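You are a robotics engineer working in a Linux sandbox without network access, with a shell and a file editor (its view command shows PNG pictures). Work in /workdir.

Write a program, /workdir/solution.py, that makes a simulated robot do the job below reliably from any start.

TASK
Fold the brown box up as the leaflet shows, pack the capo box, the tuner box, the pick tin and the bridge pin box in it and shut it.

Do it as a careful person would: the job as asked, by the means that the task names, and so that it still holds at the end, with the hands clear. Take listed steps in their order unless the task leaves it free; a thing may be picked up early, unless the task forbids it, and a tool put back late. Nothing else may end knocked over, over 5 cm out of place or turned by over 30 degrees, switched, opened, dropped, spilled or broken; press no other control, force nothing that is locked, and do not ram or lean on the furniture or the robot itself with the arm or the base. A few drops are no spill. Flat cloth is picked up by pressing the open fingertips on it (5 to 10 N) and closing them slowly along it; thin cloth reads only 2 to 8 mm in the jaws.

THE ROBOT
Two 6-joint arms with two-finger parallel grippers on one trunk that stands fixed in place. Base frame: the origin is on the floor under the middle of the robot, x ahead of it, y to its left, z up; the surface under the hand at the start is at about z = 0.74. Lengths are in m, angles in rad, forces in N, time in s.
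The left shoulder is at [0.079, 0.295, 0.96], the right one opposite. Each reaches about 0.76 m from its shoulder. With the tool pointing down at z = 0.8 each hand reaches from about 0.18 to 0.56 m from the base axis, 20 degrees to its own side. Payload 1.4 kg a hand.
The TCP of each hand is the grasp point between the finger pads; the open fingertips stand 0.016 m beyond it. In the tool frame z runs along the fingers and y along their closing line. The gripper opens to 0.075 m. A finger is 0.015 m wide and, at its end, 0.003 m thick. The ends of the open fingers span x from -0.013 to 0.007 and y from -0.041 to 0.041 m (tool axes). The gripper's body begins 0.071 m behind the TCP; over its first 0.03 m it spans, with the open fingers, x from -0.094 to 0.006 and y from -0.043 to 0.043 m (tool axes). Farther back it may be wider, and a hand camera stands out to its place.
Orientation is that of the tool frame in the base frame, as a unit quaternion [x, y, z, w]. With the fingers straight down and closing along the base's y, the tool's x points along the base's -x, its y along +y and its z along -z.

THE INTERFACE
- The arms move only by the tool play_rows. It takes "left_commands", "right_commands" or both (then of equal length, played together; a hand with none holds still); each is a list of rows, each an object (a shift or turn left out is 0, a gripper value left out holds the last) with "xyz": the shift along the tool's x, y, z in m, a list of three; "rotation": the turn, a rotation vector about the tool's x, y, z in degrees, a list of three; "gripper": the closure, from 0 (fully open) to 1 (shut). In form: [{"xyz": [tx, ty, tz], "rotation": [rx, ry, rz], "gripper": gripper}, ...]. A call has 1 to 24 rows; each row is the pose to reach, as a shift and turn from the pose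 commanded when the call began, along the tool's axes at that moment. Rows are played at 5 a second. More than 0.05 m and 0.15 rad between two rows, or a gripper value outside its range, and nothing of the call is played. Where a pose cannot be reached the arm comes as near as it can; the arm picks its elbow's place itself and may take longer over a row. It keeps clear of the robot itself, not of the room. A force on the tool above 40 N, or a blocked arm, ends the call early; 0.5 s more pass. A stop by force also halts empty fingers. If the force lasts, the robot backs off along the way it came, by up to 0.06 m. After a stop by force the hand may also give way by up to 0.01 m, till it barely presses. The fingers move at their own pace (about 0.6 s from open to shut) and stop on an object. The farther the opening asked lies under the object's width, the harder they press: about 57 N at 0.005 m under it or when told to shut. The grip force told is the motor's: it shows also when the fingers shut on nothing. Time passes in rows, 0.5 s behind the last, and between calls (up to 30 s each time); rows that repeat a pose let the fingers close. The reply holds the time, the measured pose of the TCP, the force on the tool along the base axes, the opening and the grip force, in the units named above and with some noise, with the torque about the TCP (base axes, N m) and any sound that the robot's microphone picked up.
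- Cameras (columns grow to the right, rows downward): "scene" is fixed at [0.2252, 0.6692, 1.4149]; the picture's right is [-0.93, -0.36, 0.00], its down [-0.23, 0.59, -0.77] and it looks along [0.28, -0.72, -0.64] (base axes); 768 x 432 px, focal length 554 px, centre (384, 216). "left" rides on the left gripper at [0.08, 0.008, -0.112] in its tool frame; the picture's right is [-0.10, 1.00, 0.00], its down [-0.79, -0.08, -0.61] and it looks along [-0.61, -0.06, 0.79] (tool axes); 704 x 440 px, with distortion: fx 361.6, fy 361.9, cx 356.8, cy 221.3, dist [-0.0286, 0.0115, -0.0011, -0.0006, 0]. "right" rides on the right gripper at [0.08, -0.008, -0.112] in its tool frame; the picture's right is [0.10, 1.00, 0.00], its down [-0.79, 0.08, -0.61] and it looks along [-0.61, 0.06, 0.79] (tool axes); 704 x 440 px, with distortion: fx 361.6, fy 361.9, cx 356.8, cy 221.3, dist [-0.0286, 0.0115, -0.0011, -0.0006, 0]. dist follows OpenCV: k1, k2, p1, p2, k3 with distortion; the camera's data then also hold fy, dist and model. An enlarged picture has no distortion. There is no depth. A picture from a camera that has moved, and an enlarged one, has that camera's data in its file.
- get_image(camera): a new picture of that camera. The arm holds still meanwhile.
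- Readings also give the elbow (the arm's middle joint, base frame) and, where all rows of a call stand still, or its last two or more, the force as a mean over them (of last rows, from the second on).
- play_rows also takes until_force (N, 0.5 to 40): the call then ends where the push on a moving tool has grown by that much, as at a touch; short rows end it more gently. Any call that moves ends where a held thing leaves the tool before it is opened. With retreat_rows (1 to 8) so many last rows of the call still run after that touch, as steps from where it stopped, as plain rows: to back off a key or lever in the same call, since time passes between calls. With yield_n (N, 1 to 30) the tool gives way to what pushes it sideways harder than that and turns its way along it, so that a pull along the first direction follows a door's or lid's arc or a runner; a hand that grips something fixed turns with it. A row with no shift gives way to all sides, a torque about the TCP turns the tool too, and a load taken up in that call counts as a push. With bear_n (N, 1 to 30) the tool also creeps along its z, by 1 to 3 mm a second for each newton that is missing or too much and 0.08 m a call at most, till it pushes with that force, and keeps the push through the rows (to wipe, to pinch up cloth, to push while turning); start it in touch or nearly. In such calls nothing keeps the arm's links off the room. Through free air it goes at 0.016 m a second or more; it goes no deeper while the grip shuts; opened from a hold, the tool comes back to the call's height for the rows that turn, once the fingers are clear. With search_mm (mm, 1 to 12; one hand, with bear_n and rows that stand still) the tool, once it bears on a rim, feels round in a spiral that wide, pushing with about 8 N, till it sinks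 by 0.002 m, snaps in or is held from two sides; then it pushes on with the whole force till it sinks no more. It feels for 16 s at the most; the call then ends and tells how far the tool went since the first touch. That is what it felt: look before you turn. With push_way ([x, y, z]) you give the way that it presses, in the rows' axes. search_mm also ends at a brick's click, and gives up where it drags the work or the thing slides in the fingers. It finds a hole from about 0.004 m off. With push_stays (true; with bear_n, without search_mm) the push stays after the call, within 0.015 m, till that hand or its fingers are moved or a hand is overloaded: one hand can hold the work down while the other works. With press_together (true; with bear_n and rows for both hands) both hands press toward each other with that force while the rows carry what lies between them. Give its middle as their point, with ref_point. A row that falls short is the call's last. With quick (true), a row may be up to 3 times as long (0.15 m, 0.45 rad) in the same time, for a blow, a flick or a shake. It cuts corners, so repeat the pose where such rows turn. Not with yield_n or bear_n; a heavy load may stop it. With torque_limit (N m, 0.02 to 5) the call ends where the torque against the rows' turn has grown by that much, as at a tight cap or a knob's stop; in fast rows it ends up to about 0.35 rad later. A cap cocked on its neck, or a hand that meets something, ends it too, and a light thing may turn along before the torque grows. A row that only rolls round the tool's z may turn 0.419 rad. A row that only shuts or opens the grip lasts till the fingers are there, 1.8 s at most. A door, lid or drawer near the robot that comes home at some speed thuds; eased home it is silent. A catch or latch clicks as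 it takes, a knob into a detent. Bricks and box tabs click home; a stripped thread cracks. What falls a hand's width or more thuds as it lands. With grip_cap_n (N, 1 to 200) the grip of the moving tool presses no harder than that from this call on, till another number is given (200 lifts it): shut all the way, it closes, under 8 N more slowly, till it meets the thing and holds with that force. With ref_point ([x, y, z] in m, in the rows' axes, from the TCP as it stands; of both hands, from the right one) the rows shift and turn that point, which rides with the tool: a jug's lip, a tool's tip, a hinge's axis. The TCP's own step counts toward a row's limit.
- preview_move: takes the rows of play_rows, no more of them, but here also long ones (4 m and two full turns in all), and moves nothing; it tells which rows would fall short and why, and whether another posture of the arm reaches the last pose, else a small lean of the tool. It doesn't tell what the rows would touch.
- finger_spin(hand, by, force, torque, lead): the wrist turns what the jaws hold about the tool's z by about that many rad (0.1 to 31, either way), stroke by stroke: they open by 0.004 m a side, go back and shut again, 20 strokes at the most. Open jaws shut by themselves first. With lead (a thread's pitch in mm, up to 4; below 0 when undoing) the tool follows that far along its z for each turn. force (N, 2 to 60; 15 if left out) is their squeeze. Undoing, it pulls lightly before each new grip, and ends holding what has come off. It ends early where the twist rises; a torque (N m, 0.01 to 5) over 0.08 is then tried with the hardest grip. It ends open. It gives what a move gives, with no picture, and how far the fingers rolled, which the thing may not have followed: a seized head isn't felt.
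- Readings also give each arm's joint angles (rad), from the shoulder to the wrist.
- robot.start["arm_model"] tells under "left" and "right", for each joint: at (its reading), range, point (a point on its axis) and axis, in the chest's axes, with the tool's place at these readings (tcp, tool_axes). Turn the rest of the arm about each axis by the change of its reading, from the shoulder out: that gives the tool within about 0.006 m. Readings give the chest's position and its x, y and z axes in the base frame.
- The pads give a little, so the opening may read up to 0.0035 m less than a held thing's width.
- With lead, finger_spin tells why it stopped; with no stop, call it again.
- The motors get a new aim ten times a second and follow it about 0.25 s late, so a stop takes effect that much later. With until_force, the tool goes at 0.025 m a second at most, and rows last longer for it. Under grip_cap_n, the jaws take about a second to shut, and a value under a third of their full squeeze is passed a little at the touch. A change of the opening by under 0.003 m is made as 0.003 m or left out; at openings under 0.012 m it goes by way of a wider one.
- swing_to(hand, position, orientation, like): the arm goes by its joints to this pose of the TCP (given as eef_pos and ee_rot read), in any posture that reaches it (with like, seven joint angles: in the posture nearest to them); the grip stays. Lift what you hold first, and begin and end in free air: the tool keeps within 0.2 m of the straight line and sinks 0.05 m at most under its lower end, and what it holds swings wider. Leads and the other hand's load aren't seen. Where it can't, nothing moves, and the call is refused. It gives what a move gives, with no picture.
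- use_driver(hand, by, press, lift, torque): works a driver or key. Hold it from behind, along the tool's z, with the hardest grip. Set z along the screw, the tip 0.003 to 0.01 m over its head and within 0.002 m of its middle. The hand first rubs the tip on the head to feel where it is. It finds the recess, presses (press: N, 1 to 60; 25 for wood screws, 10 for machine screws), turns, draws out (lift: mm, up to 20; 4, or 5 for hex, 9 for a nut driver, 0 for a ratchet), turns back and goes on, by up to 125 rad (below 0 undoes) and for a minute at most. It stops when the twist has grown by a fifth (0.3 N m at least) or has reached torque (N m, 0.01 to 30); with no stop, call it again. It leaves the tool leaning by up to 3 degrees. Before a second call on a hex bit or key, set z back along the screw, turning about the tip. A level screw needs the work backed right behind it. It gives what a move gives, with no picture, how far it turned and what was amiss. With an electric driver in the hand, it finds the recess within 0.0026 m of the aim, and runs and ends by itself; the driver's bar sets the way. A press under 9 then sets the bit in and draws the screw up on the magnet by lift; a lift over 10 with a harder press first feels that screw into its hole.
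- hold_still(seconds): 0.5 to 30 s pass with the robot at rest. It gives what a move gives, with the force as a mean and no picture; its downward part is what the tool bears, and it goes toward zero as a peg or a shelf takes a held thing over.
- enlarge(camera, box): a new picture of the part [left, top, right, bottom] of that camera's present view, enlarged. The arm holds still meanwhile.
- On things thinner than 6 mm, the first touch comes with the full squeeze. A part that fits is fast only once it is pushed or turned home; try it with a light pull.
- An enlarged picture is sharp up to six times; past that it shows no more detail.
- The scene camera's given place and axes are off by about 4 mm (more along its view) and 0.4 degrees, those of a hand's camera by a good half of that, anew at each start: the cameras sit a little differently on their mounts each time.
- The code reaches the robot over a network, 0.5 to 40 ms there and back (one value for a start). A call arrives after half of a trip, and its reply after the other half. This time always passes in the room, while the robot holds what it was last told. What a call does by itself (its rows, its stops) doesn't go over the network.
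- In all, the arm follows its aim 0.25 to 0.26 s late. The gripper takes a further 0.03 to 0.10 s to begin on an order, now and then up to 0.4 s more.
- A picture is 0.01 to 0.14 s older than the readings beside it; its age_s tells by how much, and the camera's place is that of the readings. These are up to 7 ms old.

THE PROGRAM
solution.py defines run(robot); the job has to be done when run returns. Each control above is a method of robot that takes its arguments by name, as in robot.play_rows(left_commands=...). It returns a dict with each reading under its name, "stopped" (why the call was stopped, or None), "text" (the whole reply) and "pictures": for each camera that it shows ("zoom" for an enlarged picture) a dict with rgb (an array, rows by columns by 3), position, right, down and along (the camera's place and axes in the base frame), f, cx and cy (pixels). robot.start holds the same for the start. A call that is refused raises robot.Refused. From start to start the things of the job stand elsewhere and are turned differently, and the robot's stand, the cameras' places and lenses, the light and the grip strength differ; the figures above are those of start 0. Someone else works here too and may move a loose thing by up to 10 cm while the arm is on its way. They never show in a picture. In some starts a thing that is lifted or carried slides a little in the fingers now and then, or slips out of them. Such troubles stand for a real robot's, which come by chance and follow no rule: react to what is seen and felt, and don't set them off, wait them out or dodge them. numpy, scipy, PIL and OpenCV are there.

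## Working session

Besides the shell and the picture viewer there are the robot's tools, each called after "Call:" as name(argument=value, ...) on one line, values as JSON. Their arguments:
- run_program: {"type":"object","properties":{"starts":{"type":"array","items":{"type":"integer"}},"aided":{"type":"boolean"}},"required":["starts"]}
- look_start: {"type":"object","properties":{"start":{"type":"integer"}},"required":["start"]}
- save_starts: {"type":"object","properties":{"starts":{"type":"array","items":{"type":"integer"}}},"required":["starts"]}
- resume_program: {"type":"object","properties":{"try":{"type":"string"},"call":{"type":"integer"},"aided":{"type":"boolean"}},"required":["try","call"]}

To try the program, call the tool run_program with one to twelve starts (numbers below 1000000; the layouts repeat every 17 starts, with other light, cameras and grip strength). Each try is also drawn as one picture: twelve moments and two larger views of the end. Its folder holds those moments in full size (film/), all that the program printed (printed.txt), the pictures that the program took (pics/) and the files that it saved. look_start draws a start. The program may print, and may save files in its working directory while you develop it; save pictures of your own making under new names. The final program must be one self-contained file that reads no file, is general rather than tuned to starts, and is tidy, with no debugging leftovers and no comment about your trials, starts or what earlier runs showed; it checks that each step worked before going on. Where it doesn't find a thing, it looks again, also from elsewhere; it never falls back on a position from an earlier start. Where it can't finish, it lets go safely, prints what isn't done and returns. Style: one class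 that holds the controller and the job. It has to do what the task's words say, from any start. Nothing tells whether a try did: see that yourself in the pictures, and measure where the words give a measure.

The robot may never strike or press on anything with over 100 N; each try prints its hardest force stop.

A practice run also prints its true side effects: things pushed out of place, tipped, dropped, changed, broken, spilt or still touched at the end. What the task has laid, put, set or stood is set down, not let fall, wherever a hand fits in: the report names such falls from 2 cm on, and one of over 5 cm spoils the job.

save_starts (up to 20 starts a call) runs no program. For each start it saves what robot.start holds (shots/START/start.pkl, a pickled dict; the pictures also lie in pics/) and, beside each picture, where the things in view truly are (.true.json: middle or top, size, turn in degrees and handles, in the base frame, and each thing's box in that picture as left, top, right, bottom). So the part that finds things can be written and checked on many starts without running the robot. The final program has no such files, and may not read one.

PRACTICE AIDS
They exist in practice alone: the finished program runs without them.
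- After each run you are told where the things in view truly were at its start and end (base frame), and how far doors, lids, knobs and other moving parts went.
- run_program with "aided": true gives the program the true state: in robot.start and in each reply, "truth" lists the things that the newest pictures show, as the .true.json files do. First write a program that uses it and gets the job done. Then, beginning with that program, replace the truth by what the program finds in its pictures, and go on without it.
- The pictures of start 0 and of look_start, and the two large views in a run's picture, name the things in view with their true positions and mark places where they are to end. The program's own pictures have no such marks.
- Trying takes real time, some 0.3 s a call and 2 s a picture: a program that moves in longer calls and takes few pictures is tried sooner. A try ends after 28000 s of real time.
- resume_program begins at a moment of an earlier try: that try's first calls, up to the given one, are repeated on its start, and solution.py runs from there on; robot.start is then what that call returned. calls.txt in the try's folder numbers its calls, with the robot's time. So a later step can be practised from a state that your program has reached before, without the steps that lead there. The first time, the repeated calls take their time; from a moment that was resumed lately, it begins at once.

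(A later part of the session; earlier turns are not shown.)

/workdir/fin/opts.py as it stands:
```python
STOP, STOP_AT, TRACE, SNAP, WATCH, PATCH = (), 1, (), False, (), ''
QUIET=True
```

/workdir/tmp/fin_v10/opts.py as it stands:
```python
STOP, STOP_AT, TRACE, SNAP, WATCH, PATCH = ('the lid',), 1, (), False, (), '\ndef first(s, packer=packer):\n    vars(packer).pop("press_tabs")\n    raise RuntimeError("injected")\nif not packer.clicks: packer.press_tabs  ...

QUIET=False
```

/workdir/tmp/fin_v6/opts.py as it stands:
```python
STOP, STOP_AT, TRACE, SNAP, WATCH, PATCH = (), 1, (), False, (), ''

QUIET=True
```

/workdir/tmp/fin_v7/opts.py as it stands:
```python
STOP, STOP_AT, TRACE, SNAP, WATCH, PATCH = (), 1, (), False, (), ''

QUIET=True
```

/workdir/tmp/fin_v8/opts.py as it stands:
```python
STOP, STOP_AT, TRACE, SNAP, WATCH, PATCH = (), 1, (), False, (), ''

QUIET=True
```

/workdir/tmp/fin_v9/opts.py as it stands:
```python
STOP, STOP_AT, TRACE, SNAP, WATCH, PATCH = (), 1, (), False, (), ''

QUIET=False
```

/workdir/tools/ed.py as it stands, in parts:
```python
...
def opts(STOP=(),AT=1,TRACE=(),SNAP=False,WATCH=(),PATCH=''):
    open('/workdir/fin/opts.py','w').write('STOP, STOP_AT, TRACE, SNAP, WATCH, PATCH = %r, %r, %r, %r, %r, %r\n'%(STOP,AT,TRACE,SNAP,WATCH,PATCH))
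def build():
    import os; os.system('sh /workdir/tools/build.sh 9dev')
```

Call:
run_program(starts=[204,205,206,207,208,209,210,211,212])

```text
start 204: the program ran to its end; ended at 758 s after 471 calls; force stops 0; side effects: none; picture: runs/175_start204/film.png
truly, at the start (base frame, m): brown box middle [0.412, 0.05, 0.741], turned -84.0 degrees; capo box middle [0.492, 0.26, 0.749], turned -39.0 degrees; brown box inside top [0.414, 0.05, 0.743], turned -84.0 degrees; tuner box middle [0.325, -0.184, 0.749], turned -121.0 degrees; pick tin middle [0.646, 0.278, 0.748], turned -124.0 degrees; bridge pin box middle [0.654, -0.116, 0.748], turned 15.0 degrees; brown box right front ear middle [0.331, -0.069, 0.741], turned to -0.0 degrees (shut 90.0, open 0.0); care case middle [0.387, 0.567, 0.756], turned -90.0 degrees; brown box right side middle [0.424, -0.058, 0.741], turned to 0.0 degrees (shut 90.0, open 0.0); brown box wall top middle [0.295, 0.037, 0.741], turned to -0.0 degrees (shut 90.0, open 0.0); brown box front wall middle [0.321, 0.04, 0.741], turned to -0.0 degrees (shut 90.0, open 0.0); brown box inner wall middle [0.27, 0.034, 0.741], turned to 0.0 degrees (shut 90.0, open 0.0); brown box right back ear middle [0.515, -0.048, 0.741], turned to 0.0 degrees (shut 90.0, open 0.0); power lead middle [0.353, -0.312, 0.743]; wax pot middle [0.537, 0.507, 0.765], turned -90.0 degrees; brown box back wall middle [0.503, 0.06, 0.741], turned to -0.0 degrees (shut 90.0, open 0.0)
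truly, at the end (base frame, m): brown box middle [0.388, 0.032, 0.741], turned -89.0 degrees; brown box left lid wing middle [0.39, 0.114, 0.77], turned to 90.5 degrees (shut 90.0, open 0.0); brown box left side middle [0.385, 0.119, 0.764], turned to 89.3 degrees (shut 90.0, open 0.0); brown box right lid wing middle [0.394, -0.05, 0.77], turned to 90.1 degrees (shut 90.0, open 0.0); brown box right side middle [0.39, -0.055, 0.764], turned to 89.1 degrees (shut 90.0, open 0.0); brown box right front ear middle [0.323, -0.028, 0.764], turned to 89.6 degrees (shut 90.0, open 0.0); brown box left front ear middle [0.32, 0.089, 0.764], turned to 89.6 degrees (shut 90.0, open 0.0); brown box wall top middle [0.322, 0.031, 0.787], turned to 83.8 degrees (shut 90.0, open 0.0); brown box lid middle [0.395, 0.032, 0.787], turned to 92.3 degrees (shut 90.0, open 0.0); brown box lid flap middle [0.33, 0.031, 0.77], turned to 87.1 degrees (shut 90.0, open 0.0); brown box inner wall middle [0.325, 0.031, 0.765], turned to 95.2 degrees (shut 90.0, open 0.0); brown box front wall middle [0.318, 0.03, 0.764], turned to 89.4 degrees (shut 90.0, open 0.0); brown box back wall middle [0.458, 0.034, 0.764], turned to 87.1 degrees (shut 90.0, open 0.0); power lead middle [0.353, -0.312, 0.743]; power plug middle [0.46, -0.291, 0.746], turned -90.0 degrees; power plug middle [0.46, -0.333, 0.746], turned -90.0 degrees
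truly, parts that move: brown box right front ear turns from 90 (shut) to 0 (open) degrees: -0 at the start, -76.9 to 161.3 on the way, 89.6 at the end; brown box right side turns from 90 (shut) to 0 (open) degrees: 0 at the start, 0 to 160.5 on the way, 89.1 at the end; brown box wall top turns from 90 (shut) to 0 (open) degrees: -0 at the start, -1.2 to 85.3 on the way, 83.8 at the end; brown box front wall turns from 90 (shut) to 0 (open) degrees: -0 at the start, -5.5 to 90.7 on the way, 89.4 at the end; brown box inner wall turns from 90 (shut) to 0 (open) degrees: 0 at the start, -1.9 to 127.5 on the way, 95.2 at the end; brown box right back ear turns from 90 (shut) to 0 (open) degrees: 0 at the start, -76.9 to 167.5 on the way, 89.4 at the end; brown box back wall turns from 90 (shut) to 0 (open) degrees: -0 at the start, -0.1 to 90.6 on the way, 87.1 at the end; brown box left front ear turns from 90 (shut) to 0 (open) degrees: -0 at the start, -76.3 to 162.9 on the way, 89.6 at the end
The box is folded, packed and shut.

start 205: the program ran to its end; ended at 978 s after 630 calls; force stops 0; side effects: none; picture: runs/175_start205/film.png
truly, at the start (base frame, m): brown box middle [0.463, 0.014, 0.741], turned -99.0 degrees; capo box middle [0.413, 0.232, 0.749], turned -27.0 degrees; brown box inside top [0.465, 0.013, 0.743], turned -99.0 degrees; tuner box middle [0.37, -0.255, 0.749], turned 92.0 degrees; pick tin middle [0.612, 0.182, 0.748], turned -154.0 degrees; bridge pin box middle [0.57, -0.189, 0.748], turned -2.0 degrees; brown box right front ear middle [0.353, -0.08, 0.741], turned to -0.0 degrees (shut 90.0, open 0.0); brown box left front ear middle [0.386, 0.136, 0.741], turned to -0.0 degrees (shut 90.0, open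 0.0); brown box inner wall middle [0.321, 0.035, 0.741], turned to 0.0 degrees (shut 90.0, open 0.0); brown box right side middle [0.447, -0.094, 0.741], turned to 0.0 degrees (shut 90.0, open 0.0); brown box wall top middle [0.347, 0.031, 0.741], turned to -0.0 degrees (shut 90.0, open 0.0); brown box front wall middle [0.372, 0.027, 0.741], turned to -0.0 degrees (shut 90.0, open 0.0); brown box left side middle [0.479, 0.122, 0.741], turned to 0.0 degrees (shut 90.0, open 0.0); brown box right back ear middle [0.537, -0.108, 0.741], turned to 0.0 degrees (shut 90.0, open 0.0); power lead middle [0.352, -0.362, 0.743]; power plug middle [0.46, -0.341, 0.746], turned -90.0 degrees
truly, at the end (base frame, m): brown box middle [0.37, -0.014, 0.741], turned -91.0 degrees; capo box middle [0.345, 0.023, 0.752], turned -90.0 degrees; bridge pin box middle [0.347, -0.055, 0.751], turned 90.0 degrees; brown box right lid wing middle [0.374, -0.113, 0.796], turned to -8.7 degrees (shut 90.0, open 0.0); brown box left lid wing middle [0.374, 0.068, 0.777], turned to 87.8 degrees (shut 90.0, open 0.0); brown box left side middle [0.371, 0.073, 0.764], turned to 89.1 degrees (shut 90.0, open 0.0); brown box right side middle [0.369, -0.101, 0.764], turned to 88.9 degrees (shut 90.0, open 0.0); brown box left front ear middle [0.305, 0.045, 0.764], turned to 89.6 degrees (shut 90.0, open 0.0); brown box right front ear middle [0.303, -0.072, 0.765], turned to 89.6 degrees (shut 90.0, open 0.0); brown box wall top middle [0.304, -0.013, 0.787], turned to 84.6 degrees (shut 90.0, open 0.0); brown box lid middle [0.378, -0.014, 0.793], turned to 87.2 degrees (shut 90.0, open 0.0); brown box lid flap middle [0.313, -0.014, 0.782], turned to 90.4 degrees (shut 90.0, open 0.0); brown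 box inner wall middle [0.308, -0.013, 0.765], turned to 94.5 degrees (shut 90.0, open 0.0); brown box front wall middle [0.301, -0.013, 0.764], turned to 89.4 degrees (shut 90.0, open 0.0); brown box back wall middle [0.44, -0.015, 0.764], turned to 86.6 degrees (shut 90.0, open 0.0); power lead middle [0.352, -0.362, 0.743]
truly, parts that move: brown box right front ear turns from 90 (shut) to 0 (open) degrees: -0 at the start, -76.5 to 161.7 on the way, 89.6 at the end; brown box left front ear turns from 90 (shut) to 0 (open) degrees: -0 at the start, -78.9 to 163.2 on the way, 89.6 at the end; brown box inner wall turns from 90 (shut) to 0 (open) degrees: 0 at the start, -1.3 to 128.1 on the way, 94.5 at the end; brown box right side turns from 90 (shut) to 0 (open) degrees: 0 at the start, 0 to 160.3 on the way, 88.9 at the end; brown box wall top turns from 90 (shut) to 0 (open) degrees: -0 at the start, -1.2 to 86.3 on the way, 84.6 at the end; brown box front wall turns from 90 (shut) to 0 (open) degrees: -0 at the start, -6.4 to 90.7 on the way, 89.4 at the end; brown box left side turns from 90 (shut) to 0 (open) degrees: 0 at the start, 0 to 161 on the way, 89.1 at the end; brown box right back ear turns from 90 (shut) to 0 (open) degrees: 0 at the start, -76.4 to 167.6 on the way, 89.3 at the end
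Trouble with shutting the lid: stopped in row 2 (right hand): the arm was blocked (hand on something outside); the commanded pose is now the measured one
Gave up: pressing the lid home failed again and again. Not done: pressing the lid home

start 206: the program ran to its end; ended at 691 s after 440 calls; force stops 0; side effects: none; picture: runs/175_start206/film.png
truly, at the start (base frame, m): brown box middle [0.346, 0.003, 0.741], turned -83.0 degrees; capo box middle [0.338, 0.235, 0.749], turned -43.0 degrees; brown box inside top [0.348, 0.003, 0.743], turned -83.0 degrees; tuner box middle [0.463, -0.219, 0.749], turned -173.0 degrees; pick tin middle [0.497, 0.214, 0.748], turned -40.0 degrees; bridge pin box middle [0.541, -0.212, 0.748], turned -83.0 degrees; brown box left side middle [0.333, 0.111, 0.741], turned to 0.0 degrees (shut 90.0, open 0.0); brown box left front ear middle [0.24, 0.1, 0.741], turned to -0.0 degrees (shut 90.0, open 0.0); patch lead middle [0.252, -0.5, 0.743]; brown box left back ear middle [0.424, 0.122, 0.741], turned to 0.0 degrees (shut 90.0, open 0.0); power lead middle [0.252, -0.412, 0.743]; patch plug middle [0.37, -0.479, 0.747], turned -90.0 degrees; power plug middle [0.36, -0.433, 0.746], turned -90.0 degrees; patch plug middle [0.37, -0.521, 0.747], turned -90.0 degrees; power plug middle [0.36, -0.391, 0.746], turned -90.0 degrees; brown box front wall middle [0.255, -0.008, 0.741], turned to -0.0 degrees (shut 90.0, open 0.0)
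truly, at the end (base frame, m): brown box middle [0.383, 0.015, 0.741], turned -91.0 degrees; bridge pin box middle [0.355, -0.03, 0.751], turned -91.0 degrees; brown box left lid wing middle [0.388, 0.097, 0.772], turned to 91.0 degrees (shut 90.0, open 0.0); brown box right lid wing middle [0.386, -0.068, 0.772], turned to 88.1 degrees (shut 90.0, open 0.0); brown box left side middle [0.384, 0.101, 0.764], turned to 89.9 degrees (shut 90.0, open 0.0); brown box right side middle [0.382, -0.072, 0.764], turned to 88.9 degrees (shut 90.0, open 0.0); brown box left front ear middle [0.318, 0.074, 0.764], turned to 89.6 degrees (shut 90.0, open 0.0); brown box right front ear middle [0.316, -0.043, 0.765], turned to 89.6 degrees (shut 90.0, open 0.0); brown box wall top middle [0.317, 0.016, 0.787], turned to 83.2 degrees (shut 90.0, open 0.0); brown box lid middle [0.39, 0.015, 0.788], turned to 91.3 degrees (shut 90.0, open 0.0); brown box lid flap middle [0.325, 0.015, 0.772], turned to 87.9 degrees (shut 90.0, open 0.0); brown box inner wall middle [0.321, 0.016, 0.765], turned to 95.9 degrees (shut 90.0, open 0.0); brown box front wall middle [0.314, 0.016, 0.764], turned to 89.4 degrees (shut 90.0, open 0.0); fret brush middle [0.442, 0.317, 0.76], turned -6.0 degrees; brown box back wall middle [0.453, 0.014, 0.764], turned to 87.0 degrees (shut 90.0, open 0.0); graphite bottle middle [0.512, 0.297, 0.769], turned -90.0 degrees
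truly, parts that move: brown box left side turns from 90 (shut) to 0 (open) degrees: 0 at the start, 0 to 159.1 on the way, 89.9 at the end; brown box left front ear turns from 90 (shut) to 0 (open) degrees: -0 at the start, -72.2 to 160.3 on the way, 89.6 at the end; brown box left back ear turns from 90 (shut) to 0 (open) degrees: 0 at the start, -72.1 to 166.9 on the way, 89.4 at the end; brown box front wall turns from 90 (shut) to 0 (open) degrees: -0 at the start, -2.8 to 90.7 on the way, 89.4 at the end; brown box right side turns from 90 (shut) to 0 (open) degrees: 0 at the start, 0 to 160.5 on the way, 88.9 at the end; brown box right front ear turns from 90 (shut) to 0 (open) degrees: -0 at the start, -77.5 to 161.6 on the way, 89.6 at the end; brown box right back ear turns from 90 (shut) to 0 (open) degrees: 0 at the start, -74.7 to 168.3 on the way, 89.3 at the end; brown box left lid wing turns from 90 (shut) to 0 (open) degrees: 0 at the start, 0 to 164.2 on the way, 91 at the end
The box is folded, packed and shut.

start 207: the program ran to its end; ended at 693 s after 434 calls; force stops 0; side effects: none; picture: runs/175_start207/film.png
truly, at the start (base frame, m): brown box middle [0.424, 0.08, 0.741], turned -80.0 degrees; capo box middle [0.275, 0.27, 0.749], turned 171.0 degrees; brown box inside top [0.426, 0.08, 0.743], turned -80.0 degrees; tuner box middle [0.459, -0.15, 0.749], turned 166.0 degrees; pick tin middle [0.374, 0.27, 0.748], turned 146.0 degrees; bridge pin box middle [0.34, -0.145, 0.748], turned -74.0 degrees; brown box left front ear middle [0.313, 0.171, 0.741], turned to -0.0 degrees (shut 90.0, open 0.0); brown box left side middle [0.405, 0.187, 0.741], turned to 0.0 degrees (shut 90.0, open 0.0); brown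 box right front ear middle [0.351, -0.044, 0.741], turned to -0.0 degrees (shut 90.0, open 0.0); brown box front wall middle [0.334, 0.064, 0.741], turned to -0.0 degrees (shut 90.0, open 0.0); brown box inner wall middle [0.283, 0.055, 0.741], turned to 0.0 degrees (shut 90.0, open 0.0); brown box wall top middle [0.309, 0.059, 0.741], turned to -0.0 degrees (shut 90.0, open 0.0); brown box left back ear middle [0.495, 0.203, 0.741], turned to 0.0 degrees (shut 90.0, open 0.0); brown box right side middle [0.443, -0.028, 0.741], turned to 0.0 degrees (shut 90.0, open 0.0); brown box back wall middle [0.515, 0.096, 0.741], turned to -0.0 degrees (shut 90.0, open 0.0); brown box left lid wing middle [0.585, 0.209, 0.741], turned to 0.0 degrees (shut 90.0, open 0.0)
truly, at the end (base frame, m): brown box middle [0.391, 0.031, 0.741], turned -88.0 degrees; brown box left lid wing middle [0.393, 0.113, 0.77], turned to 88.4 degrees (shut 90.0, open 0.0); brown box left side middle [0.388, 0.117, 0.764], turned to 89.5 degrees (shut 90.0, open 0.0); brown box right lid wing middle [0.398, -0.051, 0.77], turned to 89.4 degrees (shut 90.0, open 0.0); brown box right side middle [0.394, -0.056, 0.764], turned to 89.8 degrees (shut 90.0, open 0.0); brown box left front ear middle [0.323, 0.087, 0.764], turned to 89.6 degrees (shut 90.0, open 0.0); brown box right front ear middle [0.327, -0.03, 0.764], turned to 89.6 degrees (shut 90.0, open 0.0); brown box wall top middle [0.325, 0.028, 0.787], turned to 82.8 degrees (shut 90.0, open 0.0); brown box lid middle [0.398, 0.031, 0.786], turned to 92.9 degrees (shut 90.0, open 0.0); brown box lid flap middle [0.333, 0.029, 0.768], turned to 86.6 degrees (shut 90.0, open 0.0); brown box inner wall middle [0.329, 0.029, 0.765],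 turned to 96.2 degrees (shut 90.0, open 0.0); brown box front wall middle [0.322, 0.028, 0.764], turned to 89.4 degrees (shut 90.0, open 0.0); brown box back wall middle [0.461, 0.033, 0.764], turned to 87.2 degrees (shut 90.0, open 0.0); power plug middle [0.41, -0.291, 0.746], turned -90.0 degrees; power lead middle [0.303, -0.312, 0.743]; power plug middle [0.41, -0.333, 0.746], turned -90.0 degrees
truly, parts that move: brown box left front ear turns from 90 (shut) to 0 (open) degrees: -0 at the start, -77.2 to 159.6 on the way, 89.6 at the end; brown box left side turns from 90 (shut) to 0 (open) degrees: 0 at the start, 0 to 160.5 on the way, 89.5 at the end; brown box right front ear turns from 90 (shut) to 0 (open) degrees: -0 at the start, -78.8 to 163.6 on the way, 89.6 at the end; brown box front wall turns from 90 (shut) to 0 (open) degrees: -0 at the start, -3.6 to 90.7 on the way, 89.4 at the end; brown box inner wall turns from 90 (shut) to 0 (open) degrees: 0 at the start, -1.3 to 134.6 on the way, 96.2 at the end; brown box wall top turns from 90 (shut) to 0 (open) degrees: -0 at the start, -1.2 to 84.6 on the way, 82.8 at the end; brown box left back ear turns from 90 (shut) to 0 (open) degrees: 0 at the start, -77.2 to 166.3 on the way, 89.3 at the end; brown box right side turns from 90 (shut) to 0 (open) degrees: 0 at the start, 0 to 160.9 on the way, 89.8 at the end
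The box is folded, packed and shut.

start 208: the program ran to its end; ended at 742 s after 464 calls; force stops 0; side effects: none; picture: runs/175_start208/film.png
truly, at the start (base frame, m): brown box middle [0.331, 0.044, 0.741], turned -97.0 degrees; capo box middle [0.36, 0.24, 0.749], turned 56.0 degrees; brown box inside top [0.333, 0.044, 0.743], turned -97.0 degrees; tuner box middle [0.347, -0.192, 0.749], turned 51.0 degrees; pick tin middle [0.51, 0.216, 0.748], turned 73.0 degrees; bridge pin box middle [0.484, -0.191, 0.748], turned -86.0 degrees; brown box right front ear middle [0.225, -0.053, 0.741], turned to -0.0 degrees (shut 90.0, open 0.0); brown box right side middle [0.318, -0.065, 0.741], turned to 0.0 degrees (shut 90.0, open 0.0); brown box left side middle [0.345, 0.152, 0.741], turned to 0.0 degrees (shut 90.0, open 0.0); brown box left front ear middle [0.251, 0.163, 0.741], turned to -0.0 degrees (shut 90.0, open 0.0); brown box front wall middle [0.24, 0.055, 0.741], turned to -0.0 degrees (shut 90.0, open 0.0); brown box wall top middle [0.215, 0.058, 0.741], turned to -0.0 degrees (shut 90.0, open 0.0); brown box right back ear middle [0.409, -0.075, 0.741], turned to 0.0 degrees (shut 90.0, open 0.0); brown box left back ear middle [0.435, 0.141, 0.741], turned to 0.0 degrees (shut 90.0, open 0.0); brown box inner wall middle [0.189, 0.061, 0.741], turned to 0.0 degrees (shut 90.0, open 0.0); brown box back wall middle [0.423, 0.033, 0.741], turned to -0.0 degrees (shut 90.0, open 0.0)
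truly, at the end (base frame, m): brown box middle [0.383, 0.032, 0.741], turned -89.0 degrees; brown box left lid wing middle [0.386, 0.114, 0.77], turned to 89.6 degrees (shut 90.0, open 0.0); brown box right lid wing middle [0.389, -0.051, 0.77], turned to 89.2 degrees (shut 90.0, open 0.0); brown box left side middle [0.382, 0.118, 0.764], turned to 89.1 degrees (shut 90.0, open 0.0); brown box right side middle [0.385, -0.055, 0.764], turned to 89.1 degrees (shut 90.0, open 0.0); brown box left front ear middle [0.317, 0.089, 0.764], turned to 89.6 degrees (shut 90.0, open 0.0); brown box right front ear middle [0.318, -0.028, 0.764], turned to 89.6 degrees (shut 90.0, open 0.0); brown box wall top middle [0.317, 0.031, 0.787], turned to 83.5 degrees (shut 90.0, open 0.0); brown box lid middle [0.391, 0.032, 0.787], turned to 92.3 degrees (shut 90.0, open 0.0); brown box lid flap middle [0.326, 0.031, 0.77], turned to 87.1 degrees (shut 90.0, open 0.0); brown box inner wall middle [0.321, 0.031, 0.765], turned to 95.6 degrees (shut 90.0, open 0.0); brown box front wall middle [0.314, 0.031, 0.764], turned to 89.4 degrees (shut 90.0, open 0.0); brown box back wall middle [0.454, 0.033, 0.764], turned to 87.1 degrees (shut 90.0, open 0.0); fret brush middle [0.442, 0.367, 0.76], turned -6.0 degrees; graphite bottle middle [0.512, 0.347, 0.769], turned -90.0 degrees; power plug middle [0.36, -0.341, 0.746], turned -90.0 degrees
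truly, parts that move: brown box right front ear turns from 90 (shut) to 0 (open) degrees: -0 at the start, -75.9 to 158.1 on the way, 89.6 at the end; brown box right side turns from 90 (shut) to 0 (open) degrees: 0 at the start, 0 to 160.2 on the way, 89.1 at the end; brown box left side turns from 90 (shut) to 0 (open) degrees: 0 at the start, 0 to 159.9 on the way, 89.1 at the end; brown box left front ear turns from 90 (shut) to 0 (open) degrees: -0 at the start, -75.1 to 158 on the way, 89.6 at the end; brown box front wall turns from 90 (shut) to 0 (open) degrees: -0 at the start, -4.3 to 90.7 on the way, 89.4 at the end; brown box wall top turns from 90 (shut) to 0 (open) degrees: -0 at the start, -1 to 85 on the way, 83.5 at the end; brown box right back ear turns from 90 (shut) to 0 (open) degrees: 0 at the start, -74.6 to 168.5 on the way, 89.3 at the end; brown box left back ear turns from 90 (shut) to 0 (open) degrees: 0 at the start, -74 to 164.4 on the way, 89.3 at the end
The box is folded, packed and shut.

start 209: the program ran to its end; ended at 704 s after 458 calls; force stops 0; side effects: none; picture: runs/175_start209/film.png
truly, at the start (base frame, m): brown box middle [0.425, 0.002, 0.741], turned -89.0 degrees; capo box middle [0.453, 0.193, 0.749], turned -90.0 degrees; brown box inside top [0.426, 0.002, 0.743], turned -89.0 degrees; tuner box middle [0.411, -0.316, 0.749], turned 5.0 degrees; pick tin middle [0.238, 0.211, 0.748], turned 145.0 degrees; bridge pin box middle [0.415, -0.202, 0.748], turned 52.0 degrees; brown box left front ear middle [0.328, 0.109, 0.741], turned to -0.0 degrees (shut 90.0, open 0.0); brown box wall top middle [0.307, -0.001, 0.741], turned to -0.0 degrees (shut 90.0, open 0.0); brown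 box front wall middle [0.333, 0.0, 0.741], turned to -0.0 degrees (shut 90.0, open 0.0); brown box inner wall middle [0.282, -0.002, 0.741], turned to 0.0 degrees (shut 90.0, open 0.0); brown box left side middle [0.422, 0.111, 0.741], turned to 0.0 degrees (shut 90.0, open 0.0); brown box right front ear middle [0.333, -0.109, 0.741], turned to -0.0 degrees (shut 90.0, open 0.0); brown box left back ear middle [0.513, 0.113, 0.741], turned to 0.0 degrees (shut 90.0, open 0.0); brown box right side middle [0.427, -0.107, 0.741], turned to 0.0 degrees (shut 90.0, open 0.0); brown box back wall middle [0.517, 0.004, 0.741], turned to -0.0 degrees (shut 90.0, open 0.0); fret brush middle [0.492, 0.317, 0.76], turned -6.0 degrees
truly, at the end (base frame, m): brown box middle [0.382, 0.023, 0.741], turned -89.0 degrees; brown box left lid wing middle [0.385, 0.105, 0.769], turned to 88.7 degrees (shut 90.0, open 0.0); brown box left side middle [0.38, 0.109, 0.764], turned to 89.7 degrees (shut 90.0, open 0.0); brown box right lid wing middle [0.389, -0.059, 0.769], turned to 91.0 degrees (shut 90.0, open 0.0); brown box right side middle [0.384, -0.064, 0.764], turned to 89.6 degrees (shut 90.0, open 0.0); brown box left front ear middle [0.315, 0.079, 0.764], turned to 89.6 degrees (shut 90.0, open 0.0); brown box right front ear middle [0.318, -0.037, 0.764], turned to 89.6 degrees (shut 90.0, open 0.0); brown box wall top middle [0.316, 0.021, 0.787], turned to 84.1 degrees (shut 90.0, open 0.0); brown box lid middle [0.389, 0.023, 0.786], turned to 93.5 degrees (shut 90.0, open 0.0); brown box lid flap middle [0.325, 0.021, 0.767], turned to 86.1 degrees (shut 90.0, open 0.0); brown box inner wall middle [0.32, 0.021, 0.765], turned to 95.0 degrees (shut 90.0, open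 0.0); brown box front wall middle [0.313, 0.021, 0.764], turned to 89.4 degrees (shut 90.0, open 0.0); brown box back wall middle [0.452, 0.024, 0.764], turned to 87.2 degrees (shut 90.0, open 0.0); fret brush middle [0.492, 0.317, 0.76], turned -6.0 degrees; graphite bottle middle [0.562, 0.297, 0.769], turned -90.0 degrees; care case middle [0.337, 0.467, 0.756], turned -90.0 degrees
truly, parts that move: brown box left front ear turns from 90 (shut) to 0 (open) degrees: -0 at the start, -77.8 to 161.1 on the way, 89.6 at the end; brown box wall top turns from 90 (shut) to 0 (open) degrees: -0 at the start, -1 to 85.9 on the way, 84.1 at the end; brown box front wall turns from 90 (shut) to 0 (open) degrees: -0 at the start, -4.8 to 90.7 on the way, 89.4 at the end; brown box inner wall turns from 90 (shut) to 0 (open) degrees: 0 at the start, -1.4 to 132.3 on the way, 95 at the end; brown box left side turns from 90 (shut) to 0 (open) degrees: 0 at the start, 0 to 160.6 on the way, 89.7 at the end; brown box right front ear turns from 90 (shut) to 0 (open) degrees: -0 at the start, -77.6 to 164 on the way, 89.6 at the end; brown box left back ear turns from 90 (shut) to 0 (open) degrees: 0 at the start, -77.7 to 170.3 on the way, 89.4 at the end; brown box right side turns from 90 (shut) to 0 (open) degrees: 0 at the start, 0 to 160.6 on the way, 89.6 at the end
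The box is folded, packed and shut.

start 210: the program ran to its end; ended at 729 s after 463 calls; force stops 0; side effects: none; picture: runs/175_start210/film.png
truly, at the start (base frame, m): brown box middle [0.39, -0.003, 0.741], turned -98.0 degrees; capo box middle [0.272, 0.23, 0.749], turned 118.0 degrees; brown box inside top [0.391, -0.003, 0.743], turned -98.0 degrees; tuner box middle [0.324, -0.281, 0.749], turned 13.0 degrees; pick tin middle [0.458, 0.201, 0.748], turned 67.0 degrees; bridge pin box middle [0.443, -0.197, 0.748], turned -74.0 degrees; brown box left front ear middle [0.311, 0.118, 0.741], turned to -0.0 degrees (shut 90.0, open 0.0); brown box right side middle [0.375, -0.111, 0.741], turned to 0.0 degrees (shut 90.0, open 0.0); brown box left side middle [0.404, 0.105, 0.741], turned to 0.0 degrees (shut 90.0, open 0.0); brown box right front ear middle [0.282, -0.098, 0.741], turned to -0.0 degrees (shut 90.0, open 0.0); brown box front wall middle [0.299, 0.009, 0.741], turned to -0.0 degrees (shut 90.0, open 0.0); brown box wall top middle [0.273, 0.013, 0.741], turned to -0.0 degrees (shut 90.0, open 0.0); brown box inner wall middle [0.248, 0.016, 0.741], turned to 0.0 degrees (shut 90.0, open 0.0); brown box right back ear middle [0.466, -0.123, 0.741], turned to 0.0 degrees (shut 90.0, open 0.0); power plug middle [0.41, -0.341, 0.746], turned -90.0 degrees; power lead middle [0.302, -0.362, 0.743]
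truly, at the end (base frame, m): brown box middle [0.383, -0.011, 0.741], turned -89.0 degrees; brown box right lid wing middle [0.389, -0.093, 0.769], turned to 90.1 degrees (shut 90.0, open 0.0); brown box right side middle [0.385, -0.097, 0.764], turned to 89.5 degrees (shut 90.0, open 0.0); brown box left lid wing middle [0.386, 0.072, 0.769], turned to 88.5 degrees (shut 90.0, open 0.0); brown box left side middle [0.382, 0.076, 0.764], turned to 89.2 degrees (shut 90.0, open 0.0); brown box right front ear middle [0.318, -0.07, 0.764], turned to 89.6 degrees (shut 90.0, open 0.0); brown box left front ear middle [0.316, 0.046, 0.764], turned to 89.6 degrees (shut 90.0, open 0.0); brown box wall top middle [0.317, -0.012, 0.787], turned to 84.2 degrees (shut 90.0, open 0.0); brown box lid middle [0.391, -0.011, 0.786], turned to 93.0 degrees (shut 90.0, open 0.0); brown box lid flap middle [0.326, -0.012, 0.768], turned to 86.5 degrees (shut 90.0, open 0.0); brown box inner wall middle [0.321, -0.012, 0.765], turned to 94.8 degrees (shut 90.0, open 0.0); brown box front wall middle [0.314, -0.012, 0.764], turned to 89.4 degrees (shut 90.0, open 0.0); brown box back wall middle [0.454, -0.01, 0.764], turned to 87.2 degrees (shut 90.0, open 0.0); power plug middle [0.41, -0.341, 0.746], turned -90.0 degrees; power lead middle [0.302, -0.362, 0.743]; power plug middle [0.41, -0.383, 0.746], turned -90.0 degrees
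truly, parts that move: brown box left front ear turns from 90 (shut) to 0 (open) degrees: -0 at the start, -77.7 to 161.9 on the way, 89.6 at the end; brown box right side turns from 90 (shut) to 0 (open) degrees: 0 at the start, 0 to 160.4 on the way, 89.5 at the end; brown box left side turns from 90 (shut) to 0 (open) degrees: 0 at the start, 0 to 160.6 on the way, 89.2 at the end; brown box right front ear turns from 90 (shut) to 0 (open) degrees: -0 at the start, -76.8 to 162.1 on the way, 89.6 at the end; brown box front wall turns from 90 (shut) to 0 (open) degrees: -0 at the start, -5 to 90.7 on the way, 89.4 at the end; brown box wall top turns from 90 (shut) to 0 (open) degrees: -0 at the start, -1.1 to 85.7 on the way, 84.2 at the end; brown box inner wall turns from 90 (shut) to 0 (open) degrees: 0 at the start, -1.4 to 126.7 on the way, 94.8 at the end; brown box right back ear turns from 90 (shut) to 0 (open) degrees: 0 at the start, -76.7 to 168.6 on the way, 89.4 at the end
Trouble with packing the tuner box: the tuner box is not between the fingers
The box is folded, packed and shut.

start 211: the program ran to its end; ended at 725 s after 455 calls; force stops 0; side effects: none; picture: runs/175_start211/film.png
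truly, at the start (base frame, m): brown box middle [0.432, 0.007, 0.741], turned -76.0 degrees; capo box middle [0.38, 0.234, 0.749], turned 122.0 degrees; brown box inside top [0.434, 0.007, 0.743], turned -76.0 degrees; tuner box middle [0.301, -0.233, 0.749], turned -83.0 degrees; pick tin middle [0.501, 0.218, 0.748], turned -35.0 degrees; bridge pin box middle [0.485, -0.235, 0.748], turned 132.0 degrees; brown box left front ear middle [0.315, 0.09, 0.741], turned to -0.0 degrees (shut 90.0, open 0.0); brown box right front ear middle [0.367, -0.122, 0.741], turned to -0.0 degrees (shut 90.0, open 0.0); brown box left side middle [0.406, 0.113, 0.741], turned to 0.0 degrees (shut 90.0, open 0.0); brown box inner wall middle [0.294, -0.028, 0.741], turned to 0.0 degrees (shut 90.0, open 0.0); brown box wall top middle [0.318, -0.022, 0.741], turned to -0.0 degrees (shut 90.0, open 0.0); brown box front wall middle [0.343, -0.016, 0.741], turned to -0.0 degrees (shut 90.0, open 0.0); brown box right side middle [0.459, -0.099, 0.741], turned to 0.0 degrees (shut 90.0, open 0.0); brown box left back ear middle [0.495, 0.134, 0.741], turned to 0.0 degrees (shut 90.0, open 0.0); power lead middle [0.302, -0.362, 0.743]; power plug middle [0.41, -0.341, 0.746], turned -90.0 degrees
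truly, at the end (base frame, m): brown box middle [0.384, 0.015, 0.741], turned -89.0 degrees; brown box left lid wing middle [0.387, 0.097, 0.769], turned to 88.9 degrees (shut 90.0, open 0.0); brown box left side middle [0.383, 0.102, 0.764], turned to 89.4 degrees (shut 90.0, open 0.0); brown box right lid wing middle [0.389, -0.067, 0.769], turned to 89.1 degrees (shut 90.0, open 0.0); brown box right side middle [0.385, -0.072, 0.764], turned to 89.7 degrees (shut 90.0, open 0.0); brown box left front ear middle [0.317, 0.073, 0.764], turned to 89.6 degrees (shut 90.0, open 0.0); brown box right front ear middle [0.319, -0.044, 0.764], turned to 89.6 degrees (shut 90.0, open 0.0); brown box wall top middle [0.318, 0.014, 0.787], turned to 84.5 degrees (shut 90.0, open 0.0); brown box lid middle [0.391, 0.015, 0.786], turned to 93.0 degrees (shut 90.0, open 0.0); brown box lid flap middle [0.326, 0.014, 0.768], turned to 86.5 degrees (shut 90.0, open 0.0); brown box inner wall middle [0.322, 0.014, 0.765], turned to 94.5 degrees (shut 90.0, open 0.0); brown box front wall middle [0.315, 0.014, 0.764], turned to 89.4 degrees (shut 90.0, open 0.0); brown box back wall middle [0.454, 0.016, 0.764], turned to 87.2 degrees (shut 90.0, open 0.0); power plug middle [0.41, -0.341, 0.746], turned -90.0 degrees; power lead middle [0.302, -0.362, 0.743]; fret brush middle [0.492, 0.367, 0.76], turned -6.0 degrees
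truly, parts that move: brown box left front ear turns from 90 (shut) to 0 (open) degrees: -0 at the start, -76.3 to 161.3 on the way, 89.6 at the end; brown box right front ear turns from 90 (shut) to 0 (open) degrees: -0 at the start, -78.2 to 161.3 on the way, 89.6 at the end; brown box left side turns from 90 (shut) to 0 (open) degrees: 0 at the start, 0 to 160.2 on the way, 89.4 at the end; brown box inner wall turns from 90 (shut) to 0 (open) degrees: 0 at the start, -1.2 to 133.7 on the way, 94.5 at the end; brown box wall top turns from 90 (shut) to 0 (open) degrees: -0 at the start, -0.8 to 86.5 on the way, 84.5 at the end; brown box front wall turns from 90 (shut) to 0 (open) degrees: -0 at the start, -4.7 to 90.7 on the way, 89.4 at the end; brown box right side turns from 90 (shut) to 0 (open) degrees: 0 at the start, 0 to 160.8 on the way, 89.7 at the end; brown box left back ear turns from 90 (shut) to 0 (open) degrees: 0 at the start, -76.2 to 170.7 on the way, 89.3 at the end
Trouble with packing the bridge pin box: the bridge pin box is not between the fingers
The box is folded, packed and shut.

start 212: the program ran to its end; ended at 733 s after 459 calls; force stops 0; side effects: none; picture: runs/175_start212/film.png
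truly, at the start (base frame, m): brown box middle [0.301, 0.048, 0.741], turned -100.0 degrees; capo box middle [0.296, 0.251, 0.749], turned 150.0 degrees; brown box inside top [0.302, 0.048, 0.743], turned -100.0 degrees; tuner box middle [0.324, -0.208, 0.749], turned -77.0 degrees; pick tin middle [0.354, 0.35, 0.748], turned 167.0 degrees; bridge pin box middle [0.409, -0.165, 0.748], turned 94.0 degrees; brown box right side middle [0.281, -0.059, 0.741], turned to 0.0 degrees (shut 90.0, open 0.0); brown box left side middle [0.32, 0.156, 0.741], turned to 0.0 degrees (shut 90.0, open 0.0); brown box right front ear middle [0.189, -0.042, 0.741], turned to -0.0 degrees (shut 90.0, open 0.0); brown box left back ear middle [0.41, 0.139, 0.741], turned to 0.0 degrees (shut 90.0, open 0.0); brown box right back ear middle [0.371, -0.075, 0.741], turned to 0.0 degrees (shut 90.0, open 0.0); brown box front wall middle [0.21, 0.065, 0.741], turned to -0.0 degrees (shut 90.0, open 0.0); brown box left front ear middle [0.227, 0.173, 0.741], turned to -0.0 degrees (shut 90.0, open 0.0); brown box wall top middle [0.185, 0.069, 0.741], turned to -0.0 degrees (shut 90.0, open 0.0); brown box back wall middle [0.391, 0.032, 0.741], turned to -0.0 degrees (shut 90.0, open 0.0); brown box inner wall middle [0.16, 0.074, 0.741], turned to -0.0 degrees (shut 90.0, open 0.0)
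truly, at the end (base frame, m): brown box middle [0.38, 0.027, 0.741], turned -92.0 degrees; brown box left lid wing middle [0.387, 0.109, 0.77], turned to 88.3 degrees (shut 90.0, open 0.0); brown box left side middle [0.383, 0.114, 0.764], turned to 89.3 degrees (shut 90.0, open 0.0); brown box right lid wing middle [0.382, -0.055, 0.77], turned to 88.5 degrees (shut 90.0, open 0.0); brown box right side middle [0.377, -0.06, 0.764], turned to 89.1 degrees (shut 90.0, open 0.0); brown box left front ear middle [0.316, 0.087, 0.764], turned to 89.6 degrees (shut 90.0, open 0.0); brown box right front ear middle [0.312, -0.029, 0.764], turned to 89.6 degrees (shut 90.0, open 0.0); brown box wall top middle [0.314, 0.029, 0.787], turned to 83.4 degrees (shut 90.0, open 0.0); brown box lid middle [0.387, 0.027, 0.787], turned to 92.7 degrees (shut 90.0, open 0.0); brown box lid flap middle [0.322, 0.029, 0.769], turned to 86.8 degrees (shut 90.0, open 0.0); brown box inner wall middle [0.318, 0.029, 0.765], turned to 95.7 degrees (shut 90.0, open 0.0); brown box front wall middle [0.311, 0.029, 0.764], turned to 89.4 degrees (shut 90.0, open 0.0); power plug middle [0.36, -0.291, 0.746], turned -90.0 degrees; brown box back wall middle [0.45, 0.025, 0.764], turned to 87.2 degrees (shut 90.0, open 0.0); power plug middle [0.36, -0.333, 0.746], turned -90.0 degrees; power lead middle [0.253, -0.312, 0.743]
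truly, parts that move: brown box right side turns from 90 (shut) to 0 (open) degrees: 0 at the start, 0 to 159.8 on the way, 89.1 at the end; brown box left side turns from 90 (shut) to 0 (open) degrees: 0 at the start, 0 to 159.7 on the way, 89.3 at the end; brown box right front ear turns from 90 (shut) to 0 (open) degrees: -0 at the start, -75.2 to 161.9 on the way, 89.6 at the end; brown box left back ear turns from 90 (shut) to 0 (open) degrees: 0 at the start, -71.1 to 164.3 on the way, 89.3 at the end; brown box right back ear turns from 90 (shut) to 0 (open) degrees: 0 at the start, -71 to 171.9 on the way, 89.4 at the end; brown box front wall turns from 90 (shut) to 0 (open) degrees: -0 at the start, -3.7 to 90.7 on the way, 89.4 at the end; brown box left front ear turns from 90 (shut) to 0 (open) degrees: -0 at the start, -74.4 to 160.7 on the way, 89.6 at the end; brown box wall top turns from 90 (shut) to 0 (open) degrees: -0 at the start, -1.1 to 84.8 on the way, 83.4 at the end
The box is folded, packed and shut.
```

View /workdir/runs/175_start205/film.png

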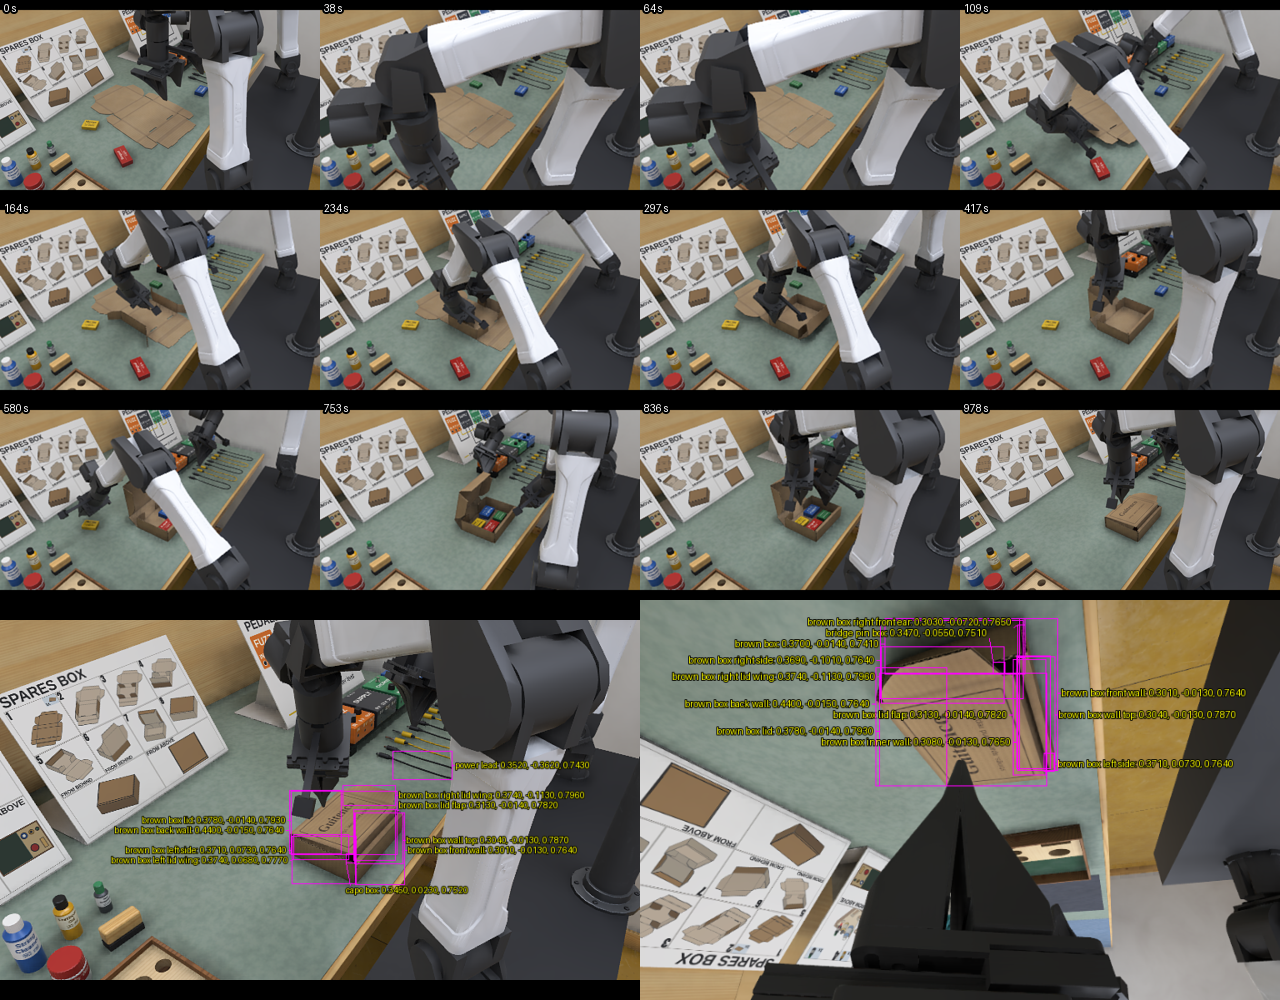

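```bash
cd /workdir; ls runs/175_start205/pics | grep png | tail -70 | tr '\n' ' '; echo; sed -n 400,500p runs/175_start205/calls.txt | tr '\n' ';'
```

```text
267_left.png 268_right.png 297_left.png 298_right.png 310_left.png 311_right.png 323_left.png 324_right.png 326_left.png 329_left.png 336_left.png 347_left.png 352_left.png 354_left.png 355_right.png 357_right.png 360_right.png 367_right.png 378_right.png 383_right.png 385_left.png 386_right.png 388_left.png 398_left.png 399_right.png 401_left.png 404_left.png 419_left.png 424_left.png 426_left.png 427_right.png 429_right.png 432_right.png 437_right.png 446_right.png 451_right.png 453_left.png 454_right.png 485_left.png 486_right.png 522_left.png 523_right.png 557_left.png 558_right.png 566_left.png 567_right.png 578_left.png 579_right.png 588_left.png 589_right.png 599_left.png 600_right.png 626_left.png 627_right.png 633_left.png 634_right.png 640_left.png 641_right.png 648_left.png 649_right.png 655_left.png 656_right.png 662_left.png 663_right.png 669_left.png 670_right.png 676_left.png 677_right.png 682_left.png 683_right.png 
400 648.0 s get_image;401 648.8 s play_rows;402 650.7 s play_rows;403 654.1 s play_rows;404 655.6 s play_rows;405 655.6 s get_image;406 659.2 s play_rows;407 659.2 s get_image;408 659.3 s get_image;409 662.2 s play_rows;410 664.1 s play_rows;411 664.9 s play_rows;412 665.6 s play_rows;413 666.3 s play_rows;414 668.5 s play_rows;415 669.8 s play_rows;416 671.0 s play_rows;417 672.6 s play_rows;418 675.9 s play_rows;419 676.7 s play_rows;420 677.4 s play_rows;421 678.1 s play_rows;422 678.8 s play_rows;423 679.6 s play_rows;424 680.7 s play_rows;425 682.5 s play_rows;426 683.8 s play_rows;427 685.1 s play_rows;428 686.3 s play_rows;429 687.2 s play_rows;430 688.2 s play_rows;431 689.1 s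 play_rows;432 690.1 s play_rows;433 691.0 s play_rows;434 694.0 s play_rows;435 696.7 s play_rows;436 698.8 s play_rows;437 701.5 s play_rows;438 701.5 s get_image;439 701.5 s get_image;440 704.8 s play_rows;441 706.7 s play_rows;442 707.4 s play_rows;443 708.1 s play_rows;444 708.9 s play_rows;445 709.6 s play_rows;446 710.3 s play_rows;447 712.2 s play_rows;448 713.6 s play_rows;449 714.7 s play_rows;450 716.3 s play_rows;451 719.8 s play_rows;452 720.5 s play_rows;453 721.3 s play_rows;454 722.0 s play_rows;455 722.7 s play_rows;456 723.5 s play_rows;457 724.7 s play_rows;458 726.0 s play_rows;459 727.4 s play_rows;460 728.7 s play_rows;461 730.1 s play_rows;462 731.2 s play_rows;463 732.6 s play_rows;464 733.6 s play_rows;465 736.1 s play_rows;466 737.6 s play_rows;467 740.2 s play_rows;468 742.1 s play_rows;469 744.6 s play_rows;470 746.2 s play_rows;471 746.9 s swing_to;472 747.6 s swing_to;473 749.6 s play_rows;474 749.6 s get_image;475 749.6 s get_image;476 753.1 s play_rows;477 755.1 s play_rows;478 755.8 s play_rows;479 756.5 s play_rows;480 757.3 s play_rows;481 758.0 s play_rows;482 758.7 s play_rows;483 760.6 s play_rows;484 762.0 s play_rows;485 763.1 s play_rows;486 764.7 s play_rows;487 768.2 s play_rows;488 769.0 s play_rows;489 769.7 s play_rows;490 770.6 s play_rows;491 771.3 s play_rows;492 772.1 s play_rows;493 773.2 s play_rows;494 774.6 s play_rows;495 775.9 s play_rows;496 777.3 s play_rows;497 778.4 s play_rows;498 779.4 s play_rows;499 780.3 s play_rows;500 781.2 s play_rows;
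```

```bash
cd /workdir && P=runs/175_start205/pics; python3 - <<'E'
import cv2,numpy as np
P='/workdir/runs/175_start205/pics/'
rows=[]
for side,ids in (('left',(453,485,522,557,599,626)),('right',(454,486,523,558,600,627))):
    r=[]
    for i in ids:
        im=cv2.imread(P+'%03d_%s.png'%(i,side))[0:300,180:530].copy(); cv2.putText(im,'%d %s'%(i,side),(3,14),0,0.5,(0,0,255)); r.append(im)
    rows.append(r)
cv2.imwrite('/workdir/tmp/m205.png',np.vstack([np.hstack(rows[0][:3]+[]),np.hstack(rows[1][:3]),np.hstack(rows[0][3:]),np.hstack(rows[1][3:])]))
E
```

```text
(no output)
```

View /workdir/tmp/m205.png

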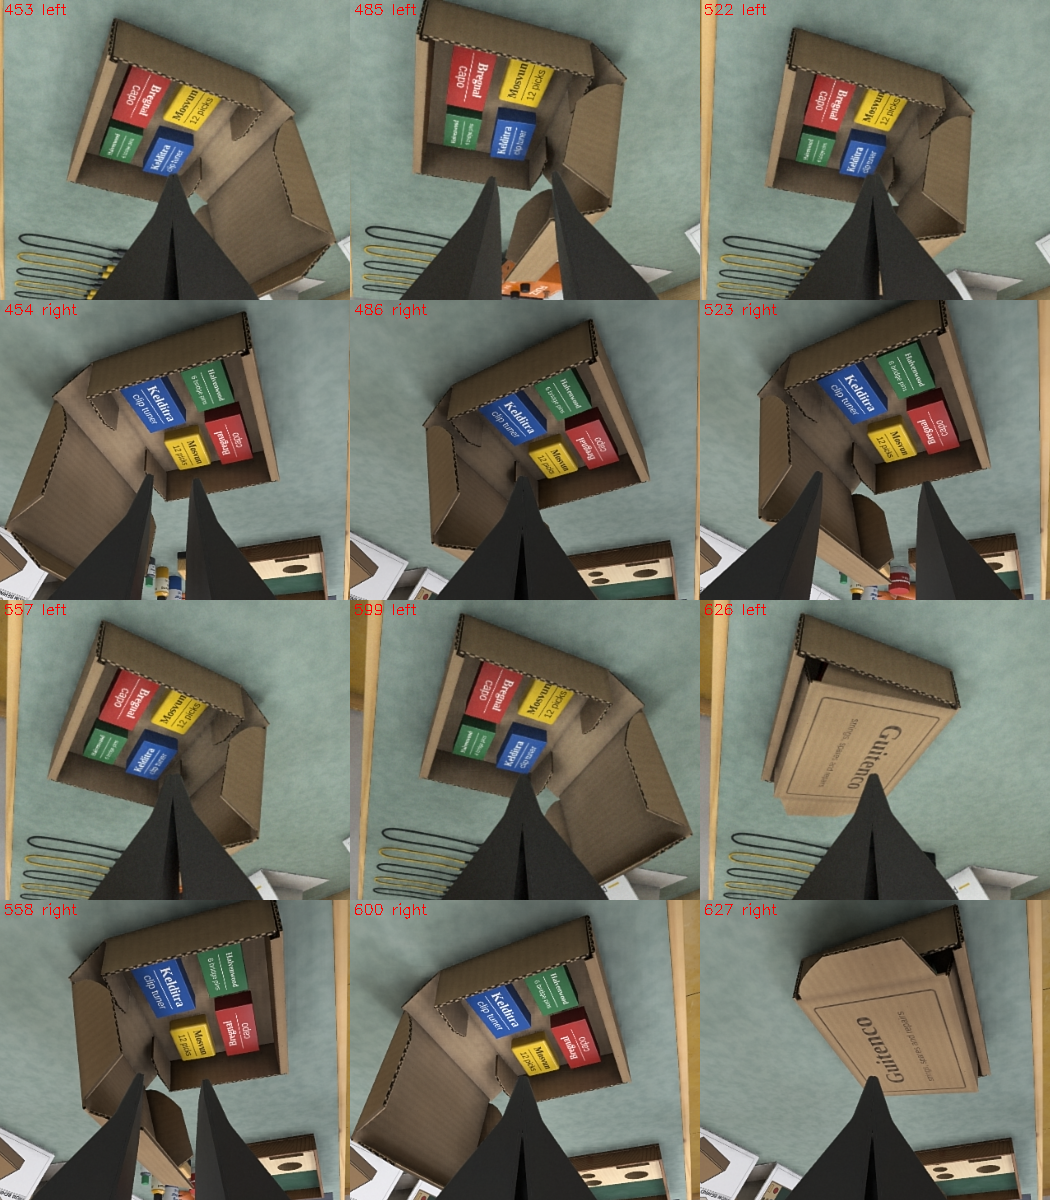

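```bash
cd /workdir && python3 - <<'E'
import sys; sys.path.insert(0,'/workdir/tools')
from ed import *
opts(STOP={'shutting':2,'the tuck anew':1},TRACE=('shutting',),SNAP=True,WATCH=('back','lid','tuck','wing','top','inner'))
open('/workdir/fin/opts.py','a').write('QUIET=True\n')
build()
E
```

```text
(no output)
```

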